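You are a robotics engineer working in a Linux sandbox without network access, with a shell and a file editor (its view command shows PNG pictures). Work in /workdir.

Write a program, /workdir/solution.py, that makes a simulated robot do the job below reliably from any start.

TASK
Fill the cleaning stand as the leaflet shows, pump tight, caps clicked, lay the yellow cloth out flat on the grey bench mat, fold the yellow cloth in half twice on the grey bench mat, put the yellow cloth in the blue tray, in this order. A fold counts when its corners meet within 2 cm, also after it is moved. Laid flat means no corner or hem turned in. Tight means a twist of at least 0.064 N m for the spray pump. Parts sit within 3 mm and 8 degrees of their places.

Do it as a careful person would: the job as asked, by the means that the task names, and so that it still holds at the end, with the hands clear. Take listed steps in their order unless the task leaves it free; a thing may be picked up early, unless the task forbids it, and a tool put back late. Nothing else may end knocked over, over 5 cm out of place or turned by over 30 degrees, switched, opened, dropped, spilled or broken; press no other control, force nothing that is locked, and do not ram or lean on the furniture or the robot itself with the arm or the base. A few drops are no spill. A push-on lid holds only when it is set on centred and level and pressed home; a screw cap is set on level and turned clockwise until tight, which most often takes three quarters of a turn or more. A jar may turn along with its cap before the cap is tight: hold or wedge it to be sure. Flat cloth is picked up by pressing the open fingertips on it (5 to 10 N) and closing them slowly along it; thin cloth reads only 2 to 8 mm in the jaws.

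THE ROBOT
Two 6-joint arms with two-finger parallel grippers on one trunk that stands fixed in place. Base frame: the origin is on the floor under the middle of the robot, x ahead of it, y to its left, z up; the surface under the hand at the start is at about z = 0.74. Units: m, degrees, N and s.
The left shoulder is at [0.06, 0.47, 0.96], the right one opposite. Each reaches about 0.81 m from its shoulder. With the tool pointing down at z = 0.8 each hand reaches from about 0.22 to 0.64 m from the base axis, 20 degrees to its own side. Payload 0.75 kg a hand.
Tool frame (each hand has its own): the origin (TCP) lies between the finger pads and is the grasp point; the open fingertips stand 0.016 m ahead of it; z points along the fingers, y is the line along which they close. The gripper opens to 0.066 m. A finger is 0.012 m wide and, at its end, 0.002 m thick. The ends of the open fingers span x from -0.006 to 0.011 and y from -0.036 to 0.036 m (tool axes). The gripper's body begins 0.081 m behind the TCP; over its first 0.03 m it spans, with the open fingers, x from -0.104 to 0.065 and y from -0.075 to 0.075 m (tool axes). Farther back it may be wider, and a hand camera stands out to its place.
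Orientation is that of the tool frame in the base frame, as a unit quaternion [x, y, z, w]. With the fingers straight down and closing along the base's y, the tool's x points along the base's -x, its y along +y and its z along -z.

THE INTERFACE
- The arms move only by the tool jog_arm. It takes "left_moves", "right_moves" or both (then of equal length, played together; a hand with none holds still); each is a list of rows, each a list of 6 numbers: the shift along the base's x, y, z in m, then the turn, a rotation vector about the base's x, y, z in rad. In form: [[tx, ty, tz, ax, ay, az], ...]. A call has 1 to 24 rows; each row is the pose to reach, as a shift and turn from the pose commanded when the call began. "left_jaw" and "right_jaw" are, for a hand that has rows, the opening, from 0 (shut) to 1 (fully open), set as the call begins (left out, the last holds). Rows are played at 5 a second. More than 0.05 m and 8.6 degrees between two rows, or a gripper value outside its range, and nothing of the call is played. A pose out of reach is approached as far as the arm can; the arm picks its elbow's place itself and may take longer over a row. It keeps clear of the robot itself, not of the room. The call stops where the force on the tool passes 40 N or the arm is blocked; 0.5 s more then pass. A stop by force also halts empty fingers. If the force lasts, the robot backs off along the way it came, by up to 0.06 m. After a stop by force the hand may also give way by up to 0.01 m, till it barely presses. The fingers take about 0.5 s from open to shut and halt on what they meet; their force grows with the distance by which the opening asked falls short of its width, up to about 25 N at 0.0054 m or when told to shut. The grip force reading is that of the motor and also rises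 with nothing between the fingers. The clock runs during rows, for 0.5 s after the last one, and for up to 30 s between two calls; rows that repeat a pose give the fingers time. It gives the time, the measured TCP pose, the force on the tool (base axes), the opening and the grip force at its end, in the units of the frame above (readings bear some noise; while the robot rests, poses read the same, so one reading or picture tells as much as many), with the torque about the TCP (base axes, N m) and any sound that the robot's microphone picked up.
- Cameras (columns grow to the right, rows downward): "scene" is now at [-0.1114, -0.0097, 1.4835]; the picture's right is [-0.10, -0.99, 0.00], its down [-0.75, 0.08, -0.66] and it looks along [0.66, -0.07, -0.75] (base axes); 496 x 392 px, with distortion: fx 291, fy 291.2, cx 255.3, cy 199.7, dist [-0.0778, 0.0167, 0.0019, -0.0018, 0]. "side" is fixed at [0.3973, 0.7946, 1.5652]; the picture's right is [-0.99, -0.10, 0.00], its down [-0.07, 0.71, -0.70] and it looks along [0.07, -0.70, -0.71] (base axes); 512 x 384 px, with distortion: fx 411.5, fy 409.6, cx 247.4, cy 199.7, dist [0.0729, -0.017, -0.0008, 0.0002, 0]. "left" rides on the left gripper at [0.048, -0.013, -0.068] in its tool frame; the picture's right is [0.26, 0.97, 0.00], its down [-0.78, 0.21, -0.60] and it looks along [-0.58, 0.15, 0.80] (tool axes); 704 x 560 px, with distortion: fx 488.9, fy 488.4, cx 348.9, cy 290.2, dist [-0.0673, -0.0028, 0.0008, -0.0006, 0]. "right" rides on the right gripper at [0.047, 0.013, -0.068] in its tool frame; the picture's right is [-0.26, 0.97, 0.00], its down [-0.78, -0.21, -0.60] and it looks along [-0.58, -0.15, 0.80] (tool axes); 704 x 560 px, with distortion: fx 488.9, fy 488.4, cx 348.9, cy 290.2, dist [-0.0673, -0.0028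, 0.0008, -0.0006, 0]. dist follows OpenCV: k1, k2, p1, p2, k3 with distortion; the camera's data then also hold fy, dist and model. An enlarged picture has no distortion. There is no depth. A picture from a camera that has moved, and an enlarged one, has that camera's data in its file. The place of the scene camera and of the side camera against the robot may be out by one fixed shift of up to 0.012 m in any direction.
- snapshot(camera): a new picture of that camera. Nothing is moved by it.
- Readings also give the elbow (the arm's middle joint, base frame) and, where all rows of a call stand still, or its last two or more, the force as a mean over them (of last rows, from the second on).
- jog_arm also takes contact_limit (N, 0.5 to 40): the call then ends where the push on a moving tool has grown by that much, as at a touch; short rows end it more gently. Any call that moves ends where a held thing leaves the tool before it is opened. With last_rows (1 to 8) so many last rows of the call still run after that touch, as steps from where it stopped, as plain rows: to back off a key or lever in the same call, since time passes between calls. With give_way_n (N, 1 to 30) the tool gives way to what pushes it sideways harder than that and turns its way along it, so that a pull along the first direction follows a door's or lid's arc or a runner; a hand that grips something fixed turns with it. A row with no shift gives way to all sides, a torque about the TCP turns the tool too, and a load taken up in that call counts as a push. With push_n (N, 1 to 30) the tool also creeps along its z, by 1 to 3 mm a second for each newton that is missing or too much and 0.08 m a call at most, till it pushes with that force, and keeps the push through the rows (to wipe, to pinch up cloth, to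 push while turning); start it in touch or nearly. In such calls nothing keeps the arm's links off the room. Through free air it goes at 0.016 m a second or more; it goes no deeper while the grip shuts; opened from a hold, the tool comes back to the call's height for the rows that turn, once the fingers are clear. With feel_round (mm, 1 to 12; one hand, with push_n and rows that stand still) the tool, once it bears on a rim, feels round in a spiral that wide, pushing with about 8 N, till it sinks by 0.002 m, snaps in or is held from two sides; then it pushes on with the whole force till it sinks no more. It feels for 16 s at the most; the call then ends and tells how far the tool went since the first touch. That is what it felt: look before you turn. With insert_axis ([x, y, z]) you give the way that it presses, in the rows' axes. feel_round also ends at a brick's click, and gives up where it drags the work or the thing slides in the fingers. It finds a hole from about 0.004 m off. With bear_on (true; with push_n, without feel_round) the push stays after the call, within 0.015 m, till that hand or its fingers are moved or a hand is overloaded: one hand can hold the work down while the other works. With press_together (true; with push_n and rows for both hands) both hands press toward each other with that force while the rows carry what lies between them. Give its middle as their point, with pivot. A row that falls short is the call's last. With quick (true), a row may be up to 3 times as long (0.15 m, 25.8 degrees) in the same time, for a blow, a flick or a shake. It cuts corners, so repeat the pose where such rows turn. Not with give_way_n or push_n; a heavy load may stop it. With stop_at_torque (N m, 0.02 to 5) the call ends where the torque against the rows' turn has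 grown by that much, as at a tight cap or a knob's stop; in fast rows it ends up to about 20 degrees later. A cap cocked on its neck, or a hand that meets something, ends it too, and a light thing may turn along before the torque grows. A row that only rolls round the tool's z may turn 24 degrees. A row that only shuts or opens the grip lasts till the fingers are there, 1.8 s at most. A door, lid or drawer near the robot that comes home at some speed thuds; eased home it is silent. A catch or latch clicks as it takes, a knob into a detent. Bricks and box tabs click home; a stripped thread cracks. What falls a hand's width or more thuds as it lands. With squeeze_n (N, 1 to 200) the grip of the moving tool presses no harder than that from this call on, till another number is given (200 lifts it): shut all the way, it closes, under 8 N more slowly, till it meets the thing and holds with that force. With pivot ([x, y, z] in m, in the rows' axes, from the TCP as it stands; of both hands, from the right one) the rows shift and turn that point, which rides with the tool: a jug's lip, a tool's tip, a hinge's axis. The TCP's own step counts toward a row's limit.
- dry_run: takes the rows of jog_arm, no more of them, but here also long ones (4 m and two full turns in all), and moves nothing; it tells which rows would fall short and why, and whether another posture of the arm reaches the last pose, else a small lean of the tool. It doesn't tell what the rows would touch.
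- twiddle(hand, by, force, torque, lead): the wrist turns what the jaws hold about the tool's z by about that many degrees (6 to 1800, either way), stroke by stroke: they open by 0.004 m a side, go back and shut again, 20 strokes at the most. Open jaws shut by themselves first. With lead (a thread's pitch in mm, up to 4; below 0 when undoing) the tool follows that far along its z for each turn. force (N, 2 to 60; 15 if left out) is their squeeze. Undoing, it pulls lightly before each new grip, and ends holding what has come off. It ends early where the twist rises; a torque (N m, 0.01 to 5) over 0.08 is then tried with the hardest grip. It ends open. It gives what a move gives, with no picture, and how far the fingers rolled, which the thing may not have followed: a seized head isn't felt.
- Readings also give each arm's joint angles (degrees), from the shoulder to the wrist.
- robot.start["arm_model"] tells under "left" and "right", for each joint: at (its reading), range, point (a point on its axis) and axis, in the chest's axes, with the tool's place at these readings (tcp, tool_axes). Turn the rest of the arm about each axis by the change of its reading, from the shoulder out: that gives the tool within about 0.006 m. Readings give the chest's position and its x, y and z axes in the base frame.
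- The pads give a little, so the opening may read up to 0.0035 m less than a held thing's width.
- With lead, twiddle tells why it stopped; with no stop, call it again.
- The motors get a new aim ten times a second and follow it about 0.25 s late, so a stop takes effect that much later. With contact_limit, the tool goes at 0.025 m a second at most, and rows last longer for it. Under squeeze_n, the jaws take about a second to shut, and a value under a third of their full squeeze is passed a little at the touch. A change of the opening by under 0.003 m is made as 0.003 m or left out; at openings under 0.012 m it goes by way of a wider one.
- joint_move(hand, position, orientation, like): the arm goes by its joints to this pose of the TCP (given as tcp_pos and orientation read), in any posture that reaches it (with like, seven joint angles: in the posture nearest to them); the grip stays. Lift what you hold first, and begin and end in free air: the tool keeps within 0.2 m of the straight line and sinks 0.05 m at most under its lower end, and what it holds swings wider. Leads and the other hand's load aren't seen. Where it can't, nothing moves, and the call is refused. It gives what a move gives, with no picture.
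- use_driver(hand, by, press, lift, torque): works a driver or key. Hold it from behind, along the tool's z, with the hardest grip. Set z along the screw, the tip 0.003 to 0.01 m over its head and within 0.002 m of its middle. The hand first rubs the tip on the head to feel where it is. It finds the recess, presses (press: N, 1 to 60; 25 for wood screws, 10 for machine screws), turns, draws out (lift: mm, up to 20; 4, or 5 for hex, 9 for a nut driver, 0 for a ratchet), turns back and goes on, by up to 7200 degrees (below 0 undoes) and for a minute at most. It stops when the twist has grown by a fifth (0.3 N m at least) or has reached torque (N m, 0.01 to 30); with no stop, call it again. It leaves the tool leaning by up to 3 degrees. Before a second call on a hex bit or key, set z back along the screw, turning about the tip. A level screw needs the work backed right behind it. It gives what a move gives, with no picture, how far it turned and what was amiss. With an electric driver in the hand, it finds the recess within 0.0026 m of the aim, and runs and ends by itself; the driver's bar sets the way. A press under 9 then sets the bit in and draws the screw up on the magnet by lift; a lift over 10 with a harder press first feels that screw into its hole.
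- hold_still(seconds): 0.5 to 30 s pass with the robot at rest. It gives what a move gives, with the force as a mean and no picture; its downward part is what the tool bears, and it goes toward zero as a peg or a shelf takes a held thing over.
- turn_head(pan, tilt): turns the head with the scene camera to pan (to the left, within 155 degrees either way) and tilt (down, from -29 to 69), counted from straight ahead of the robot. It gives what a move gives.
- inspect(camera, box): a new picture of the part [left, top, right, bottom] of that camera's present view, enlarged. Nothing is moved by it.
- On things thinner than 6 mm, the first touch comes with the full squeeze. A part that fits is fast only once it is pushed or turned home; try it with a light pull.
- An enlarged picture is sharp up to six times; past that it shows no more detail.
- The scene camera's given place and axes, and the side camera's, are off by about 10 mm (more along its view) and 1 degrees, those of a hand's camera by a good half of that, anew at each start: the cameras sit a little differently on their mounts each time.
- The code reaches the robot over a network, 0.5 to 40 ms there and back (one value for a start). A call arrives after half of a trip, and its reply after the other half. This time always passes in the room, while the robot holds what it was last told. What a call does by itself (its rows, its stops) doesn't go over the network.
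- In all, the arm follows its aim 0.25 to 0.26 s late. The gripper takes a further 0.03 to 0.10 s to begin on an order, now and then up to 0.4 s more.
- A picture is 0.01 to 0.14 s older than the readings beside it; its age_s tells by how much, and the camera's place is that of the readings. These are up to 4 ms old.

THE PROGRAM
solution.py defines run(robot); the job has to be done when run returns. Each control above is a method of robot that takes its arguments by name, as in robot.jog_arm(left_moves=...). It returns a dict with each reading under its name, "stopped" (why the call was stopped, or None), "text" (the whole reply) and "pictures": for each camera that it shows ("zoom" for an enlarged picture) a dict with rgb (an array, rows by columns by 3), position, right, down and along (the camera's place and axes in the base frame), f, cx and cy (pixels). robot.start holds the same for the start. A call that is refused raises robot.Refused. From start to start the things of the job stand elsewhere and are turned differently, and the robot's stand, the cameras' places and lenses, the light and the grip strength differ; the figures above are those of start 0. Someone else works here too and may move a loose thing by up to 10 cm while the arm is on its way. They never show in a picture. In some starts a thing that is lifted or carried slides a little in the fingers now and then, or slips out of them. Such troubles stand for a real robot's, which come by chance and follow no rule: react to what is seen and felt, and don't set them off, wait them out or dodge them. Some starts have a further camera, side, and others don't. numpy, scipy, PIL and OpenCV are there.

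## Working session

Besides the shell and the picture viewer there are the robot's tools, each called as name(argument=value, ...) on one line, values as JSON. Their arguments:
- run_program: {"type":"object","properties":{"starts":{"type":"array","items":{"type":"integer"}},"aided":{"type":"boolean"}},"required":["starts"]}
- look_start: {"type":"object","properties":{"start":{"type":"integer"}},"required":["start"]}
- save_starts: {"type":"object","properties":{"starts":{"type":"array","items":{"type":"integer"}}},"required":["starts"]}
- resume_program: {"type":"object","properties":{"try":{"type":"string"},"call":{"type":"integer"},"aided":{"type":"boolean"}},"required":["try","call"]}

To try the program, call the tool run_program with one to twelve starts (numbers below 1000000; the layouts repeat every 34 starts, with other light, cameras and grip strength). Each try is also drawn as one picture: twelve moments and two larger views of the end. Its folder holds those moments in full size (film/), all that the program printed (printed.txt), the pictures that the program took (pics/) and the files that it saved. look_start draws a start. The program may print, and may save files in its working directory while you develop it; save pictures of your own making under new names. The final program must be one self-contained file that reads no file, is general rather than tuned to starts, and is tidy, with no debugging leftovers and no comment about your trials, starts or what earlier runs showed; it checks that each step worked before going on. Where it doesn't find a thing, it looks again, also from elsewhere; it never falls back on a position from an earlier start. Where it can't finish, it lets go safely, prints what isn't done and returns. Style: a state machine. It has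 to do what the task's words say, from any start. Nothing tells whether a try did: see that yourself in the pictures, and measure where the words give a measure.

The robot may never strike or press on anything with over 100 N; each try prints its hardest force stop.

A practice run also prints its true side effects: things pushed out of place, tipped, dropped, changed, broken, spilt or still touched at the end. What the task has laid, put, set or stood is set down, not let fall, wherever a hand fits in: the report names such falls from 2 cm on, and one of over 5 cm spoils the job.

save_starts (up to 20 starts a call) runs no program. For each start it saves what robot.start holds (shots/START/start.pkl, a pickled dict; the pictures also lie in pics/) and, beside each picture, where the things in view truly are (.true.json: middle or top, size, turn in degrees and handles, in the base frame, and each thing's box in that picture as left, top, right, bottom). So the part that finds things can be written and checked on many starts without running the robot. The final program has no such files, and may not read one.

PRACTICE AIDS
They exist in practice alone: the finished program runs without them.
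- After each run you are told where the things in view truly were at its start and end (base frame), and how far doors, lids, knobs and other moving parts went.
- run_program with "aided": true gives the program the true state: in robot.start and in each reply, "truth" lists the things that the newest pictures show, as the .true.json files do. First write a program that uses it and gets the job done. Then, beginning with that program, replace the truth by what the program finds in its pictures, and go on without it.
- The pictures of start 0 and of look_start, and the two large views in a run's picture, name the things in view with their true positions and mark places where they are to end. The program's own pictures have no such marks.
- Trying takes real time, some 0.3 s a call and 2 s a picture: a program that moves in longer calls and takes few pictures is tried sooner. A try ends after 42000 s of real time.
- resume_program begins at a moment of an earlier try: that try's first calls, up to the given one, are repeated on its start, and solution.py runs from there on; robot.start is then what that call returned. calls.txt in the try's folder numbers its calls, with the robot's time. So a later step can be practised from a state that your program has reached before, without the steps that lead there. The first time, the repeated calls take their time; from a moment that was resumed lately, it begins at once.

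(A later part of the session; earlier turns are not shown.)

run_program(starts=[8,25,33,10,68,71,53,90], aided=true)

```text
start 8: the program ran to its end; ended at 29 s after 25 calls; force stops 0; side effects: none; picture: runs/012_start8/film.png
truly, at the start (base frame, m): spray bottle middle [0.364, -0.03, 0.781], turned 83.0 degrees; swab tube middle [0.516, -0.089, 0.778], turned 148.0 degrees; dust blower middle [0.307, 0.033, 0.799], turned 104.0 degrees; dust brush middle [0.297, 0.297, 0.799], turned -105.0 degrees; spray pump middle [0.441, 0.132, 0.753], turned -107.0 degrees; blue cap middle [0.299, 0.101, 0.751], turned -134.0 degrees; green cap middle [0.368, 0.198, 0.748], turned -93.0 degrees; yellow cloth middle [0.477, -0.208, 0.758], its own corners [[0.453, -0.117, 0.743], [0.508, -0.197, 0.743], [0.59, -0.309, 0.753], [0.354, -0.204, 0.743]], 35% lying open; grey bench mat top [0.545, -0.12, 0.74], turned -90.0 degrees; care tray top [0.395, -0.432, 0.744], turned -90.0 degrees; drilled block middle [0.29, 0.268, 0.772], turned -105.0 degrees; blue tray middle [0.395, -0.432, 0.751], turned -90.0 degrees
truly, at the end (base frame, m): spray bottle middle [0.364, -0.03, 0.781], turned 83.0 degrees; swab tube middle [0.516, -0.089, 0.778], turned 148.0 degrees; dust blower middle [0.307, 0.033, 0.799], turned 104.0 degrees; dust brush middle [0.297, 0.297, 0.799], turned -105.0 degrees; spray pump middle [0.441, 0.132, 0.753], turned -107.0 degrees; blue cap middle [0.299, 0.101, 0.751], turned -134.0 degrees; green cap middle [0.368, 0.198, 0.748], turned -93.0 degrees; yellow cloth middle [0.477, -0.208, 0.758], its own corners [[0.453, -0.117, 0.743], [0.508, -0.197, 0.743], [0.59, -0.309, 0.753], [0.354, -0.204, 0.743]],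 35% lying open; grey bench mat top [0.545, -0.12, 0.74], turned -90.0 degrees; care tray top [0.395, -0.432, 0.744], turned -90.0 degrees; phone frame middle [0.295, 0.495, 0.756], turned -90.0 degrees; thumb nut middle [0.335, 0.657, 0.751], turned -90.0 degrees; press bar middle [0.263, 0.745, 0.756], turned -90.0 degrees; glass back middle [0.4, 0.495, 0.753], turned -90.0 degrees; blue tray middle [0.395, -0.432, 0.751], turned -90.0 degrees; large parts board middle [0.413, 0.495, 0.746], turned -90.0 degrees

start 25: the program ran to its end; ended at 121 s after 81 calls; force stops 0; side effects: none; picture: runs/012_start25/film.png
truly, at the start (base frame, m): spray bottle middle [0.342, -0.159, 0.781], turned -93.0 degrees; swab tube middle [0.397, 0.064, 0.778], turned -70.0 degrees; dust blower middle [0.541, 0.23, 0.799], turned 0.0 degrees; dust brush middle [0.319, 0.132, 0.799], turned -105.0 degrees; spray pump middle [0.452, -0.044, 0.753], turned 70.0 degrees; blue cap middle [0.345, 0.218, 0.751], turned -48.0 degrees; green cap middle [0.399, 0.187, 0.748], turned 96.0 degrees; yellow cloth middle [0.413, -0.23, 0.761], its own corners [[0.39, -0.146, 0.743], [0.443, -0.23, 0.743], [0.531, -0.309, 0.747], [0.296, -0.205, 0.746]], 25% lying open; grey bench mat top [0.595, -0.22, 0.74], turned -90.0 degrees; care tray top [0.445, -0.532, 0.744], turned -90.0 degrees; drilled block middle [0.311, 0.103, 0.772], turned -105.0 degrees; blue tray middle [0.445, -0.532, 0.751], turned -90.0 degrees; phone frame middle [0.345, 0.395, 0.756], turned -90.0 degrees; glass back middle [0.45, 0.395, 0.753], turned -90.0 degrees; large parts board middle [0.463, 0.395, 0.746], turned -90.0 degrees
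truly, at the end (base frame, m): spray bottle middle [0.549, 0.107, 0.786], turned -54.0 degrees; swab tube middle [0.397, 0.064, 0.778], turned -70.0 degrees; dust blower middle [0.541, 0.23, 0.799], turned 0.0 degrees; dust brush middle [0.319, 0.132, 0.799], turned -105.0 degrees; spray pump middle [0.549, 0.107, 0.809], turned 49.0 degrees; blue cap middle [0.345, 0.218, 0.751], turned -48.0 degrees; green cap middle [0.399, 0.187, 0.748], turned 96.0 degrees; yellow cloth middle [0.413, -0.23, 0.761], its own corners [[0.39, -0.146, 0.743], [0.443, -0.23, 0.743], [0.531, -0.308, 0.747], [0.296, -0.205, 0.746]], 25% lying open; grey bench mat top [0.595, -0.22, 0.74], turned -90.0 degrees; care tray top [0.445, -0.532, 0.744], turned -90.0 degrees; drilled block middle [0.311, 0.103, 0.772], turned -105.0 degrees; leaflet middle [0.769, -0.058, 0.873], turned -85.0 degrees; ribbon cable middle [0.607, 0.395, 0.751], turned -90.0 degrees; glass back middle [0.45, 0.395, 0.753], turned -90.0 degrees; large parts board middle [0.463, 0.395, 0.746], turned -90.0 degrees; blue tray middle [0.445, -0.532, 0.751], turned -90.0 degrees

start 33: the program ran to its end; ended at 132 s after 86 calls; force stops 0; side effects: none; picture: runs/012_start33/film.png
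truly, at the start (base frame, m): spray bottle middle [0.42, 0.364, 0.781], turned -156.0 degrees; swab tube middle [0.359, 0.122, 0.778], turned -120.0 degrees; dust blower middle [0.363, 0.23, 0.799], turned -75.0 degrees; dust brush middle [0.307, 0.37, 0.799], turned -71.0 degrees; spray pump middle [0.494, 0.232, 0.753], turned -96.0 degrees; blue cap middle [0.445, 0.255, 0.751], turned -162.0 degrees; green cap middle [0.409, 0.146, 0.748], turned -175.0 degrees; yellow cloth middle [0.49, -0.014, 0.759], its own corners [[0.498, 0.08, 0.743], [0.531, -0.021, 0.743], [0.552, -0.158, 0.743], [0.366, 0.02, 0.743]], 37% lying open; grey bench mat top [0.595, 0.03, 0.74], turned -90.0 degrees; care tray top [0.445, -0.282, 0.744], turned -90.0 degrees; drilled block middle [0.317, 0.341, 0.772], turned -71.0 degrees; blue tray middle [0.445, -0.282, 0.751], turned -90.0 degrees
truly, at the end (base frame, m): spray bottle middle [0.549, 0.357, 0.786], turned -155.0 degrees; swab tube middle [0.359, 0.122, 0.778], turned -120.0 degrees; dust blower middle [0.363, 0.23, 0.799], turned -75.0 degrees; dust brush middle [0.307, 0.37, 0.799], turned -71.0 degrees; spray pump middle [0.549, 0.357, 0.809], turned 10.0 degrees; blue cap middle [0.445, 0.255, 0.751], turned -162.0 degrees; green cap middle [0.409, 0.146, 0.748], turned -175.0 degrees; yellow cloth middle [0.49, -0.014, 0.759], its own corners [[0.498, 0.08, 0.743], [0.531, -0.021, 0.743], [0.552, -0.158, 0.743], [0.366, 0.02, 0.743]], 37% lying open; grey bench mat top [0.595, 0.03, 0.74], turned -90.0 degrees; care tray top [0.445, -0.282, 0.744], turned -90.0 degrees; drilled block middle [0.317, 0.341, 0.772], turned -71.0 degrees; leaflet middle [0.773, 0.122, 0.873], turned -105.0 degrees; ribbon cable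 middle [0.607, 0.645, 0.751], turned -90.0 degrees; glass back middle [0.45, 0.645, 0.753], turned -90.0 degrees; large parts board middle [0.464, 0.645, 0.746], turned -90.0 degrees; phone battery middle [0.545, 0.695, 0.754], turned -90.0 degrees

start 10: the program ran to its end; ended at 95 s after 69 calls; force stops 0; side effects: none; picture: runs/012_start10/film.png
truly, at the start (base frame, m): spray bottle middle [0.407, -0.151, 0.781], turned 90.0 degrees; swab tube middle [0.346, -0.009, 0.778], turned 175.0 degrees; dust blower middle [0.291, -0.055, 0.799], turned -78.0 degrees; dust brush middle [0.319, 0.206, 0.799], turned -103.0 degrees; spray pump middle [0.513, 0.239, 0.753], turned -179.0 degrees; blue cap middle [0.531, -0.099, 0.751], turned 111.0 degrees; green cap middle [0.401, 0.222, 0.748], turned 126.0 degrees; yellow cloth middle [0.481, -0.236, 0.761], its own corners [[0.46, -0.155, 0.743], [0.509, -0.239, 0.743], [0.593, -0.323, 0.751], [0.371, -0.202, 0.746]], 24% lying open; grey bench mat top [0.595, -0.17, 0.74], turned -90.0 degrees; care tray top [0.445, -0.482, 0.744], turned -90.0 degrees; drilled block middle [0.312, 0.176, 0.772], turned -103.0 degrees; leaflet middle [0.705, -0.081, 0.873], turned -90.0 degrees; blue tray middle [0.445, -0.482, 0.751], turned -90.0 degrees
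truly, at the end (base frame, m): spray bottle middle [0.549, 0.157, 0.786], turned 88.0 degrees; swab tube middle [0.346, -0.009, 0.778], turned 175.0 degrees; dust blower middle [0.291, -0.055, 0.799], turned -78.0 degrees; dust brush middle [0.319, 0.206, 0.799], turned -103.0 degrees; spray pump middle [0.549, 0.157, 0.809], turned 2.0 degrees; blue cap middle [0.531, -0.099, 0.751], turned 111.0 degrees; green cap middle [0.401, 0.222, 0.748], turned 126.0 degrees; yellow cloth middle [0.481, -0.236, 0.761], its own corners [[0.46, -0.155, 0.743], [0.509, -0.239, 0.743], [0.593, -0.323, 0.751], [0.371, -0.202, 0.746]], 24% lying open; grey bench mat top [0.595, -0.17, 0.74], turned -90.0 degrees; care tray top [0.445, -0.482, 0.744], turned -90.0 degrees; drilled block middle [0.312, 0.176, 0.772], turned -103.0 degrees; leaflet middle [0.705, -0.081, 0.873], turned -90.0 degrees; ribbon cable middle [0.607, 0.445, 0.751], turned -90.0 degrees; glass back middle [0.45, 0.445, 0.753], turned -90.0 degrees; large parts board middle [0.464, 0.445, 0.746], turned -90.0 degrees; phone battery middle [0.545, 0.495, 0.754], turned -90.0 degrees

start 68: the program ran to its end; ended at 229 s after 147 calls; force stops 0; side effects: none; picture: runs/012_start68/film.png
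truly, at the start (base frame, m): spray bottle middle [0.444, 0.331, 0.781], turned 1.0 degrees; swab tube middle [0.392, 0.038, 0.778], turned 1.0 degrees; dust blower middle [0.558, 0.403, 0.799], turned -60.0 degrees; dust brush middle [0.359, 0.371, 0.799], turned -86.0 degrees; spray pump middle [0.477, 0.188, 0.753], turned -121.0 degrees; blue cap middle [0.47, 0.114, 0.751], turned -141.0 degrees; green cap middle [0.431, 0.275, 0.748], turned 163.0 degrees; yellow cloth middle [0.461, -0.034, 0.759], its own corners [[0.426, 0.045, 0.743], [0.494, -0.033, 0.743], [0.574, -0.146, 0.743], [0.344, -0.047, 0.743]], 35% lying open; grey bench mat top [0.645, -0.02, 0.74], turned -90.0 degrees; care tray top [0.495, -0.332, 0.744], turned -90.0 degrees; drilled block middle [0.362, 0.341, 0.772], turned -86.0 degrees; blue tray middle [0.495, -0.332, 0.751], turned -90.0 degrees
truly, at the end (base frame, m): spray bottle middle [0.599, 0.307, 0.786], turned -70.0 degrees; swab tube middle [0.392, 0.038, 0.778], turned 1.0 degrees; dust blower middle [0.558, 0.403, 0.799], turned -60.0 degrees; dust brush middle [0.359, 0.371, 0.799], turned -86.0 degrees; spray pump middle [0.599, 0.307, 0.807], turned -53.0 degrees; blue cap middle [0.47, 0.114, 0.751], turned -141.0 degrees; green cap middle [0.431, 0.275, 0.748], turned 163.0 degrees; yellow cloth middle [0.461, -0.034, 0.759], its own corners [[0.426, 0.045, 0.743], [0.494, -0.033, 0.743], [0.574, -0.146, 0.743], [0.344, -0.047, 0.743]], 35% lying open; grey bench mat top [0.645, -0.02, 0.74], turned -90.0 degrees; care tray top [0.495, -0.332, 0.744], turned -90.0 degrees; leaflet middle [0.767, 0.221, 0.873], turned -102.0 degrees; drilled block middle [0.362, 0.341, 0.772], turned -86.0 degrees; ribbon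 cable middle [0.657, 0.595, 0.751], turned -90.0 degrees; glass back middle [0.5, 0.595, 0.753], turned -90.0 degrees; large parts board middle [0.513, 0.595, 0.746], turned -90.0 degrees; phone battery middle [0.595, 0.645, 0.754], turned -90.0 degrees

start 71: the program ran to its end; ended at 199 s after 119 calls; force stops 0; side effects: none; picture: runs/012_start71/film.png
truly, at the start (base frame, m): spray bottle middle [0.382, -0.014, 0.781], turned -131.0 degrees; swab tube middle [0.389, 0.378, 0.778], turned -170.0 degrees; dust blower middle [0.52, 0.348, 0.799], turned -173.0 degrees; dust brush middle [0.319, 0.265, 0.799], turned -104.0 degrees; spray pump middle [0.479, 0.242, 0.753], turned -81.0 degrees; blue cap middle [0.397, 0.231, 0.751], turned 74.0 degrees; green cap middle [0.325, 0.05, 0.748], turned -130.0 degrees; yellow cloth middle [0.517, -0.12, 0.759], its own corners [[0.489, -0.031, 0.743], [0.553, -0.105, 0.743], [0.608, -0.157, 0.767], [0.397, -0.114, 0.743]], 32% lying open; grey bench mat top [0.595, -0.07, 0.74], turned -90.0 degrees; care tray top [0.445, -0.382, 0.744], turned -90.0 degrees; drilled block middle [0.312, 0.236, 0.772], turned -104.0 degrees; blue tray middle [0.445, -0.382, 0.751], turned -90.0 degrees
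truly, at the end (base frame, m): spray bottle middle [0.549, 0.257, 0.786], turned -103.0 degrees; swab tube middle [0.389, 0.378, 0.778], turned -170.0 degrees; dust blower middle [0.52, 0.348, 0.799], turned -173.0 degrees; dust brush middle [0.319, 0.265, 0.799], turned -104.0 degrees; spray pump middle [0.549, 0.257, 0.803], turned 171.0 degrees; blue cap middle [0.397, 0.231, 0.751], turned 74.0 degrees; green cap middle [0.325, 0.05, 0.748], turned -130.0 degrees; yellow cloth middle [0.517, -0.12, 0.759], its own corners [[0.489, -0.031, 0.743], [0.553, -0.105, 0.743], [0.608, -0.157, 0.767], [0.397, -0.114, 0.743]], 32% lying open; grey bench mat top [0.595, -0.07, 0.74], turned -90.0 degrees; care tray top [0.445, -0.382, 0.744], turned -90.0 degrees; leaflet middle [0.728, 0.143, 0.873], turned -93.0 degrees; drilled block middle [0.312, 0.236, 0.772], turned -104.0 degrees; ribbon cable middle [0.607, 0.545, 0.751], turned -90.0 degrees; glass back middle [0.45, 0.545, 0.753], turned -90.0 degrees; large parts board middle [0.463, 0.545, 0.746], turned -90.0 degrees; phone battery middle [0.545, 0.595, 0.754], turned -90.0 degrees

start 53: the program ran to its end; ended at 137 s after 93 calls; force stops 0; side effects: none; picture: runs/012_start53/film.png
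truly, at the start (base frame, m): spray bottle middle [0.426, 0.348, 0.781], turned -175.0 degrees; swab tube middle [0.38, 0.115, 0.778], turned -125.0 degrees; dust blower middle [0.489, 0.276, 0.799], turned 63.0 degrees; dust brush middle [0.293, 0.269, 0.799], turned -85.0 degrees; spray pump middle [0.378, 0.339, 0.751], turned -105.0 degrees; blue cap middle [0.435, 0.163, 0.751], turned 122.0 degrees; green cap middle [0.479, 0.028, 0.748], turned 143.0 degrees; yellow cloth middle [0.409, -0.135, 0.761], its own corners [[0.372, -0.052, 0.743], [0.435, -0.129, 0.743], [0.534, -0.214, 0.743], [0.341, -0.11, 0.75]], 25% lying open; grey bench mat top [0.595, -0.07, 0.74], turned -90.0 degrees; care tray top [0.445, -0.382, 0.744], turned -90.0 degrees; drilled block middle [0.295, 0.239, 0.772], turned -85.0 degrees; blue tray middle [0.445, -0.382, 0.751], turned -90.0 degrees; phone frame middle [0.345, 0.545, 0.756], turned -90.0 degrees; glass back middle [0.45, 0.545, 0.753], turned -90.0 degrees; large parts board middle [0.464, 0.545, 0.746], turned -90.0 degrees
truly, at the end (base frame, m): spray bottle middle [0.549, 0.257, 0.786], turned 146.0 degrees; swab tube middle [0.38, 0.115, 0.778], turned -125.0 degrees; dust blower middle [0.489, 0.276, 0.799], turned 63.0 degrees; dust brush middle [0.293, 0.269, 0.799], turned -85.0 degrees; spray pump middle [0.549, 0.257, 0.806], turned -10.0 degrees; blue cap middle [0.435, 0.163, 0.751], turned 122.0 degrees; green cap middle [0.479, 0.028, 0.748], turned 143.0 degrees; yellow cloth middle [0.406, -0.142, 0.758], its own corners [[0.371, -0.05, 0.743], [0.435, -0.128, 0.743], [0.534, -0.218, 0.743], [0.373, -0.14, 0.752]], 34% lying open; grey bench mat top [0.595, -0.07, 0.74], turned -90.0 degrees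; care tray top [0.445, -0.382, 0.744], turned -90.0 degrees; drilled block middle [0.295, 0.239, 0.772], turned -85.0 degrees; leaflet middle [0.755, 0.031, 0.873], turned -85.0 degrees; ribbon cable middle [0.607, 0.545, 0.751], turned -90.0 degrees; glass back middle [0.45, 0.545, 0.753], turned -90.0 degrees; large parts board middle [0.464, 0.545, 0.746], turned -90.0 degrees; phone battery middle [0.545, 0.595, 0.754], turned -90.0 degrees

start 90: the program ran to its end; ended at 96 s after 69 calls; force stops 0; side effects: none; picture: runs/012_start90/film.png
truly, at the start (base frame, m): spray bottle middle [0.304, -0.086, 0.781], turned -49.0 degrees; swab tube middle [0.452, 0.152, 0.778], turned 22.0 degrees; dust blower middle [0.505, 0.26, 0.799], turned -105.0 degrees; dust brush middle [0.316, 0.128, 0.799], turned -70.0 degrees; spray pump middle [0.422, 0.252, 0.753], turned 156.0 degrees; blue cap middle [0.419, 0.029, 0.751], turned -70.0 degrees; green cap middle [0.448, 0.096, 0.748], turned -102.0 degrees; yellow cloth middle [0.44, -0.216, 0.762], its own corners [[0.405, -0.138, 0.743], [0.47, -0.212, 0.743], [0.561, -0.274, 0.743], [0.322, -0.213, 0.746]], 24% lying open; grey bench mat top [0.595, -0.17, 0.74], turned -90.0 degrees; care tray top [0.445, -0.482, 0.744], turned -90.0 degrees; drilled block middle [0.327, 0.1, 0.772], turned -70.0 degrees; blue tray middle [0.445, -0.482, 0.751], turned -90.0 degrees; leaflet middle [0.747, -0.007, 0.873], turned -111.0 degrees; phone frame middle [0.345, 0.445, 0.756], turned -90.0 degrees; glass back middle [0.45, 0.445, 0.753], turned -90.0 degrees; large parts board middle [0.464, 0.445, 0.746], turned -90.0 degrees
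truly, at the end (base frame, m): spray bottle middle [0.549, 0.157, 0.786], turned -13.0 degrees; swab tube middle [0.452, 0.152, 0.778], turned 22.0 degrees; dust blower middle [0.505, 0.26, 0.799], turned -105.0 degrees; dust brush middle [0.316, 0.128, 0.799], turned -70.0 degrees; spray pump middle [0.549, 0.157, 0.809], turned -176.0 degrees; blue cap middle [0.419, 0.029, 0.751], turned -70.0 degrees; green cap middle [0.448, 0.096, 0.748], turned -102.0 degrees; yellow cloth middle [0.44, -0.216, 0.762], its own corners [[0.405, -0.138, 0.743], [0.47, -0.212, 0.743], [0.561, -0.274, 0.743], [0.322, -0.213, 0.746]], 24% lying open; grey bench mat top [0.595, -0.17, 0.74], turned -90.0 degrees; care tray top [0.445, -0.482, 0.744], turned -90.0 degrees; drilled block middle [0.327, 0.1, 0.772], turned -70.0 degrees; leaflet middle [0.747, -0.007, 0.873], turned -111.0 degrees; ribbon cable middle [0.607, 0.445, 0.751], turned -90.0 degrees; glass back middle [0.45, 0.445, 0.753], turned -90.0 degrees; large parts board middle [0.464, 0.445, 0.746], turned -90.0 degrees; phone battery middle [0.545, 0.495, 0.754], turned -90.0 degrees
```

```bash
cd /workdir/runs; for s in 8 25 33 10 68 71 53 90; do echo "=== $s"; grep  "VARIANT\|STROKE\|  turn\|OVERDO\|heard\|stopped\|TROUBLE\|Error" 012_start$s/notes.txt | sed 's/\[[0-9]* [0-9]*s\]//g; s/  */ /g; s/\(\.[0-9][0-9]\)[0-9]*/\1/g; s/(the readings are.*//' | cut -c1-170 | head -36; done | head -150
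```

```text
=== 8
=== 25
 VARIANT press,wedge,squeeze,torque 6 4 15 0.1
 STROKE 112 lean 6.00
 turn begin q5 -52 lag -0.12 Tz 0.02 F [ 3.9 -3.1 3.9] pump 53.0 bottle -56.0 rel 109.0 z [0.76, 0.85] 0.74 tilt 0 err [ 1.72 -0.94 0.81]
 turn braced q5 -52 lag -0.49 Tz -0.06 F [-9. 10.7 3. ] pump 57.0 bottle -54.0 rel 111.0 z [0.76, 0.85] 0.74 tilt 3 err [-0.8 -2.33 -4.73]
 < jog_arm stopped in row 3 (left hand): the torque grew by the amount asked; the commanded pose is now the measured one | stopped in row 3 (left hand): the torque grew b
 turn 0 q5 -40 lag 0.00 Tz -0.01 F [-17.7 14.4 -2.6] pump 49.0 bottle -54.0 rel 103.0 z [0.76, 0.85] 0.74 tilt 4 err [-2.52 -3.73 -2.71]
KeyError: 'left_wrist_torque'
=== 33
 VARIANT press,wedge,squeeze,torque 6 4 15 0.1
 STROKE 336 lean 7.01e-15
 turn begin q5 -162 lag 0.03 Tz 0.06 F [ 1.2 -1.1 5. ] pump 38.0 bottle -148.0 rel -174.0 z [0.76, 0.85] 0.74 tilt 0 err [-0.19 -0.59 -1.47]
 turn braced q5 -163 lag -0.05 Tz -0.06 F [6.7 2.5 9. ] pump 39.0 bottle -148.0 rel -173.0 z [0.76, 0.85] 0.74 tilt 3 err [-1.71 -2.5 -4.59]
 < jog_arm stopped in row 6 (left hand): the torque grew by the amount asked; the commanded pose is now the measured one | stopped in row 6 (left hand): the torque grew b
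 turn 0 q5 -125 lag 0.00 Tz -0.07 F [ 7.7 -1.2 3.4] pump 10.0 bottle -155.0 rel 165.0 z [0.76, 0.85] 0.74 tilt 4 err [-2.28 -1.05 -4.83]
KeyError: 'left_wrist_torque'
=== 10
 VARIANT press,wedge,squeeze,torque 10 3 20 0.08
 STROKE 184 lean 7.01e-15
 turn begin q5 -87 lag 0.52 Tz 0.05 F [ 3. -2.6 3.6] pump 69.0 bottle 102.0 rel -33.0 z [0.76, 0.85] 0.74 tilt 0 err [-1.07 -0.26 -2.63]
 turn braced q5 -87 lag -0.09 Tz -0.05 F [1.9 2.2 7.9] pump 69.0 bottle 102.0 rel -33.0 z [0.76, 0.85] 0.74 tilt 2 err [-2.26 -2.35 -5.46]
 < jog_arm stopped in row 10 (left hand): the torque grew by the amount asked; the commanded pose is now the measured one | stopped in row 10 (left hand): the torque grew
 turn 0 q5 -19 lag 0.00 Tz -0.03 F [ 2.1 -1.1 1.3] pump 2.0 bottle 87.0 rel -85.0 z [0.76, 0.85] 0.74 tilt 1 err [-2.24 -1.98 -6.67]
KeyError: 'left_wrist_torque'
=== 68
 VARIANT press,wedge,squeeze,torque 14 0 15 0.1
 STROKE 296 lean 7.01e-15
 turn begin q5 -143 lag 0.07 Tz -0.01 F [25.5 -7.3 -3. ] pump -130.0 bottle 12.0 rel -142.0 z [0.76, 0.85] 0.74 tilt 0 err [-0.07 0.19 -1.43]
 turn braced q5 -143 lag 0.16 Tz -0.01 F [12.7 -2.8 1. ] pump -130.0 bottle 12.0 rel -142.0 z [0.76, 0.85] 0.74 tilt 0 err [-1. 0.94 -1.14]
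 turn 0 q5 -32 lag 0.37 Tz 0.06 F [-19.2 5.2 -3.2] pump 119.0 bottle 10.0 rel 109.0 z [0.77, 0.86] 0.74 tilt 0 err [-0.18 2.34 2.32]
 turn 14 q5 80 lag 0.41 Tz 0.0 F [ 3.7 -0.5 1.6] pump 7.0 bottle 10.0 rel -3.0 z [0.77, 0.86] 0.74 tilt 0 err [0.09 1.55 1.91]
 turn 28 q5 144 lag 0.46 Tz 0.04 F [ 4.4 -1.4 -0.7] pump -57.0 bottle 8.0 rel -65.0 z [0.76, 0.85] 0.74 tilt 0 err [-2.21 2.05 -2.91]
 turn braced q5 -144 lag 0.02 Tz 0.0 F [15.8 -3.5 2.5] pump -57.0 bottle 7.0 rel -64.0 z [0.76, 0.85] 0.74 tilt 1 err [-1.61 0.08 -1.08]
 turn 0 q5 -32 lag 0.22 Tz 0.0 F [ 0.9 -0.3 0.9] pump -170.0 bottle -103.0 rel -67.0 z [0.76, 0.85] 0.74 tilt 1 err [-1.55 0.39 1.61]
 turn 14 q5 80 lag 0.47 Tz 0.01 F [12. -2.9 1.2] pump 78.0 bottle 145.0 rel -67.0 z [0.76, 0.85] 0.74 tilt 2 err [-1.28 0.72 1.03]
 turn 28 q5 144 lag 0.31 Tz 0.05 F [-5.5 2.8 -1.2] pump 14.0 bottle 82.0 rel -68.0 z [0.76, 0.85] 0.74 tilt 2 err [-1.69 0.52 -0.67]
 turn braced q5 -144 lag 0.11 Tz -0.06 F [21.1 -6.6 6.1] pump 13.0 bottle 81.0 rel -68.0 z [0.76, 0.85] 0.74 tilt 0 err [ 0.19 -0.16 2. ]
 turn 0 q5 -32 lag 0.51 Tz 0.06 F [-19.6 6.1 -1.1] pump -97.0 bottle -7.0 rel -90.0 z [0.76, 0.85] 0.74 tilt 2 err [-0.21 -0.12 5.28]
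 turn 14 q5 80 lag 0.48 Tz -0.02 F [ 7.1 -0.9 2.6] pump 152.0 bottle -77.0 rel -131.0 z [0.76, 0.85] 0.74 tilt 4 err [-0.19 -0.85 5.26]
 turn 28 q5 144 lag 0.50 Tz 0.07 F [-0.9 0.6 -0.7] pump 92.0 bottle -126.0 rel -142.0 z [0.76, 0.85] 0.74 tilt 2 err [-1.59 0.08 1.09]
 turn braced q5 -144 lag -0.02 Tz 0.07 F [10.4 -3.2 0.1] pump 91.0 bottle -126.0 rel -143.0 z [0.76, 0.85] 0.74 tilt 1 err [-1.15 0.25 -2. ]
 turn 0 q5 -32 lag 0.28 Tz 0.06 F [-6.4 1.1 -1. ] pump -22.0 bottle 143.0 rel -165.0 z [0.76, 0.85] 0.74 tilt 1 err [-1.14 0.53 0.49]
 turn 14 q5 80 lag 0.34 Tz 0.02 F [ 4.1 -0.8 0.6] pump -134.0 bottle 30.0 rel -164.0 z [0.76, 0.85] 0.74 tilt 2 err [-0.85 -0.4 1.93]
 turn 28 q5 144 lag 0.39 Tz -0.04 F [ 7.3 -1.4 0.3] pump 161.0 bottle -34.0 rel -165.0 z [0.76, 0.85] 0.74 tilt 2 err [-2.05 -0.16 -0.74]
 turn braced q5 -144 lag 0.12 Tz 0.03 F [-0.7 0.6 1.3] pump 160.0 bottle -35.0 rel -165.0 z [0.76, 0.85] 0.74 tilt 1 err [-1.24 1.23 0.81]
 turn 0 q5 -32 lag 0.42 Tz 0.02 F [-14.6 4.2 0.7] pump 48.0 bottle -143.0 rel -169.0 z [0.77, 0.85] 0.75 tilt 1 err [-0.35 1.15 6.55]
 turn 14 q5 80 lag 0.36 Tz -0.01 F [ 9.6 -1.4 2.6] pump -64.0 bottle 105.0 rel -169.0 z [0.76, 0.85] 0.74 tilt 3 err [-0.74 -1.3 3.77]
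 turn 28 q5 144 lag 0.41 Tz 0.0 F [ 9.7 -3.4 2.2] pump -127.0 bottle 79.0 rel 154.0 z [0.76, 0.85] 0.74 tilt 1 err [-1.44 0.78 0.27]
 turn braced q5 -144 lag 0.14 Tz -0.02 F [ 5.5 -1.5 2.7] pump -125.0 bottle 80.0 rel 155.0 z [0.76, 0.85] 0.74 tilt 0 err [ 0.58 -0.09 2.7 ]
 turn 0 q5 -32 lag 0.40 Tz 0.07 F [-14.6 3. 0.5] pump 123.0 bottle 21.0 rel 102.0 z [0.76, 0.85] 0.74 tilt 2 err [-1.35 0.13 3.17]
 turn 14 q5 80 lag 0.36 Tz -0.02 F [12.8 -1.8 5.6] pump 10.0 bottle -48.0 rel 58.0 z [0.76, 0.85] 0.74 tilt 4 err [-0.42 -1.01 5.14]
 turn 28 q5 144 lag 0.31 Tz 0.04 F [0.8 0.3 0.8] pump -54.0 bottle -71.0 rel 17.0 z [0.76, 0.85] 0.74 tilt 2 err [-0.5 0.17 2.2 ]
KeyError: 'left_wrist_torque'
=== 71
 TROUBLE the spray pump is not where it was
 VARIANT press,wedge,squeeze,torque 3 6 12 0.12
 STROKE 328 lean 7.01e-15
 turn begin q5 -160 lag 0.19 Tz 0.05 F [18.1 -8.5 -2.4] pump 167.0 bottle -96.0 rel -97.0 z [0.76, 0.85] 0.74 tilt 0 err [ 0.44 -1.61 1.19]
 turn braced q5 -160 lag 0.04 Tz -0.02 F [14.8 -2.7 -0.7] pump 167.0 bottle -95.0 rel -98.0 z [0.76, 0.85] 0.74 tilt 4 err [-2.15 -5.57 0.12]
 turn 0 q5 -49 lag 0.38 Tz 0.05 F [7.1 0.7 0.2] pump 60.0 bottle -94.0 rel 154.0 z [0.76, 0.85] 0.74 tilt 4 err [-1.78 -5.42 0.55]
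 turn 14 q5 63 lag 0.67 Tz 0.09 F [-0.7 6.4 0.2] pump -49.0 bottle -93.0 rel 44.0 z [0.76, 0.85] 0.74 tilt 5 err [-3.07 -5.46 1.13]
 turn 28 q5 159 lag 0.56 Tz 0.1 F [20. -5.9 1.1] pump -140.0 bottle -93.0 rel -47.0 z [0.76, 0.85] 0.74 tilt 5 err [-3.34 -6.23 1.32]
 turn braced q5 -160 lag -0.35 Tz -0.09 F [12. -0.9 0.4] pump -142.0 bottle -94.0 rel -48.0 z [0.76, 0.85] 0.74 tilt 4 err [ 1.39 -7.83 5.8 ]
 turn 0 q5 -49 lag 0.30 Tz 0.09 F [-10.8 7.2 0.4] pump 107.0 bottle -93.0 rel -160.0 z [0.76, 0.85] 0.74 tilt 5 err [-1.04 -8.72 6.28]
 turn 14 q5 63 lag 0.31 Tz 0.0 F [-2.2 6.7 -0.7] pump -7.0 bottle -92.0 rel 85.0 z [0.76, 0.85] 0.74 tilt 5 err [ 0.67 -6.07 6.49]
 turn 28 q5 159 lag 0.48 Tz 0.03 F [17.5 -3.8 0.7] pump -103.0 bottle -90.0 rel -13.0 z [0.76, 0.85] 0.74 tilt 6 err [ 0.54 -8.33 6.75]
 turn braced q5 -160 lag -0.19 Tz -0.04 F [-6.8 9.4 4.5] pump -96.0 bottle -80.0 rel -16.0 z [0.76, 0.84] 0.74 tilt 3 err [ 0.46 -4.3 -1.18]
 turn 0 q5 -49 lag 0.86 Tz 0.15 F [-6.9 6.9 8.5] pump 179.0 bottle -101.0 rel -80.0 z [0.75, 0.84] 0.74 tilt 3 err [-1.03 -7.02 -1.32]
 < jog_arm stopped in row 7 (left hand): the torque grew by the amount asked; the commanded pose is now the measured one | stopped in row 7 (left hand): the torque grew b
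 turn 14 q5 -1 lag 0.00 Tz -0.11 F [ 3.2 -1.3 3.5] pump 171.0 bottle -104.0 rel -85.0 z [0.75, 0.84] 0.74 tilt 4 err [-5.37 0.14 -0.78]
KeyError: 'left_wrist_torque'
=== 53
 VARIANT press,wedge,squeeze,torque 6 4 15 0.1
 STROKE 328 lean 7.01e-15
 turn begin q5 -158 lag 0.03 Tz 0.02 F [19.7 -9.3 -2.5] pump 57.0 bottle -115.0 rel 172.0 z [0.76, 0.85] 0.74 tilt 0 err [0.28 0.34 1.87]
 turn braced q5 -158 lag -0.32 Tz 0.02 F [10.1 0.8 0.5] pump 57.0 bottle -115.0 rel 172.0 z [0.76, 0.85] 0.74 tilt 1 err [-1.21 -1.95 1.42]
 turn 0 q5 -47 lag 0.65 Tz 0.06 F [-4.6 6. -1.1] pump -53.0 bottle -120.0 rel 67.0 z [0.76, 0.85] 0.74 tilt 6 err [-3.39 -5.12 2.54]
 turn 14 q5 65 lag 0.47 Tz 0.05 F [-10.1 7.3 -3.7] pump -167.0 bottle -129.0 rel -38.0 z [0.76, 0.85] 0.74 tilt 5 err [-2.67 -7.86 4.83]
 turn 28 q5 161 lag 0.34 Tz 0.01 F [14.7 -4. 0.4] pump 99.0 bottle -128.0 rel -133.0 z [0.76, 0.85] 0.74 tilt 4 err [-4.38 -5.44 2.03]
 turn braced q5 -158 lag -0.39 Tz 0.01 F [-5.6 7.9 6.9] pump 98.0 bottle -128.0 rel -134.0 z [0.76, 0.85] 0.74 tilt 1 err [-1.52 -1.01 -4.53]
 < jog_arm stopped in row 14 (left hand): the torque grew by the amount asked; the commanded pose is now the measured one | stopped in row 14 (left hand): the torque grew
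 turn 0 q5 -52 lag 0.00 Tz 0.02 F [ 0.6 -0.2 0.7] pump -11.0 bottle 145.0 rel -156.0 z [0.76, 0.85] 0.74 tilt 4 err [-0.57 -2.94 -3.56]
KeyError: 'left_wrist_torque'
=== 90
 VARIANT press,wedge,squeeze,torque 10 3 20 0.08
 STROKE 200 lean 7.01e-15
 turn begin q5 -96 lag -0.21 Tz 0.03 F [ 5.9 -3.9 4.9] pump -126.0 bottle -13.0 rel -113.0 z [0.76, 0.85] 0.74 tilt 0 err [ 0.16 2.34 -4.82]
 turn braced q5 -97 lag -0.12 Tz 0.0 F [-11.4 11.4 7.6] pump -126.0 bottle -14.0 rel -112.0 z [0.76, 0.85] 0.74 tilt 2 err [-0.96 0.16 -6.16]
 < jog_arm stopped in row 7 (left hand): the torque grew by the amount asked; the commanded pose is now the measured one | stopped in row 7 (left hand): the torque grew b
 turn 0 q5 -48 lag 0.00 Tz -0.05 F [2. 0. 0.6] pump -177.0 bottle -13.0 rel -164.0 z [0.76, 0.85] 0.74 tilt 3 err [-1.19 -1.34 -6.26]
KeyError: 'left_wrist_torque'
```

```bash
cd /workdir; ls; wc -l parts/* dev/*.py; ls runs | tail -20
```

```text
dev
out
parts
pics
runs
shots
solution.py
start0
   204 parts/p00_base.py
    60 parts/p10_kin.py
    80 parts/p20_body.py
   166 parts/p30_calib.py
    62 parts/p31_fingers.py
   192 parts/p40_arm.py
   238 parts/p50_shapes.py
   128 parts/p55_things.py
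   192 parts/p60_see.py
   140 parts/p65_bench.py
   143 parts/p70_plan.py
    38 parts/p72_mover.py
   275 parts/p75_stand.py
    54 parts/p80_outline.py
     7 dev/build.py
    34 dev/dv.py
    33 dev/e1.py
    50 dev/e2.py
    22 dev/e3.py
    54 dev/e4.py
    72 dev/e5.py
    17 dev/e6.py
    69 dev/e_cloth.py
    24 dev/e_common.py
    29 dev/fit1.py
    41 dev/fit2.py
    32 dev/harness.py
    25 dev/kin.py
    52 dev/lib0.py
    12 dev/mk.py
    15 dev/mont.py
    73 dev/sfm.py
    13 dev/t_a.py
    17 dev/t_cal.py
    12 dev/t_cl0.py
    10 dev/t_cl1.py
    31 dev/t_col.py
    28 dev/t_design.py
    38 dev/t_det.py
    11 dev/t_exp.py
    25 dev/t_fing.py
    19 dev/t_fing2.py
    19 dev/t_grip.py
    24 dev/t_k.py
    11 dev/t_lay.py
    12 dev/t_lf.py
    12 dev/t_log.py
    24 dev/t_out.py
    10 dev/t_p2.py
    12 dev/t_p3.py
    41 dev/t_plan.py
    15 dev/t_prof.py
    36 dev/t_prof2.py
    45 dev/t_prof3.py
    30 dev/t_prof4.py
    18 dev/t_surv.py
    23 dev/t_tau.py
    16 dev/tab.py
  3185 total
010_start10
010_start11
010_start19
010_start2
010_start22
010_start25
010_start29
010_start3
010_start33
010_start5
010_start8
011_start25
012_start10
012_start25
012_start33
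012_start53
012_start68
012_start71
012_start8
012_start90
```

```bash
cd /workdir; cat runs/012_start8/notes.txt | tail -30; cat runs/012_start8/printed.txt | tail -30
```

```text
[25 24s] Traceback (most recent call last):
  File "solution.py", line 2055, in run
    try: exp(TAP)
         ~~~^^^^^
  File "solution.py", line 2036, in exp
    c,b=begin(robot); F=Fitter(b)
        ~~~~~^^^^^^^
  File "<string>", line 9, in begin
  File "solution.py", line 1368, in survey
    raise Trouble(f"the {name} is not in sight")
<run_path>.Trouble: the tray is not in sight

[25 24s] END wall 90 cpu 8
```

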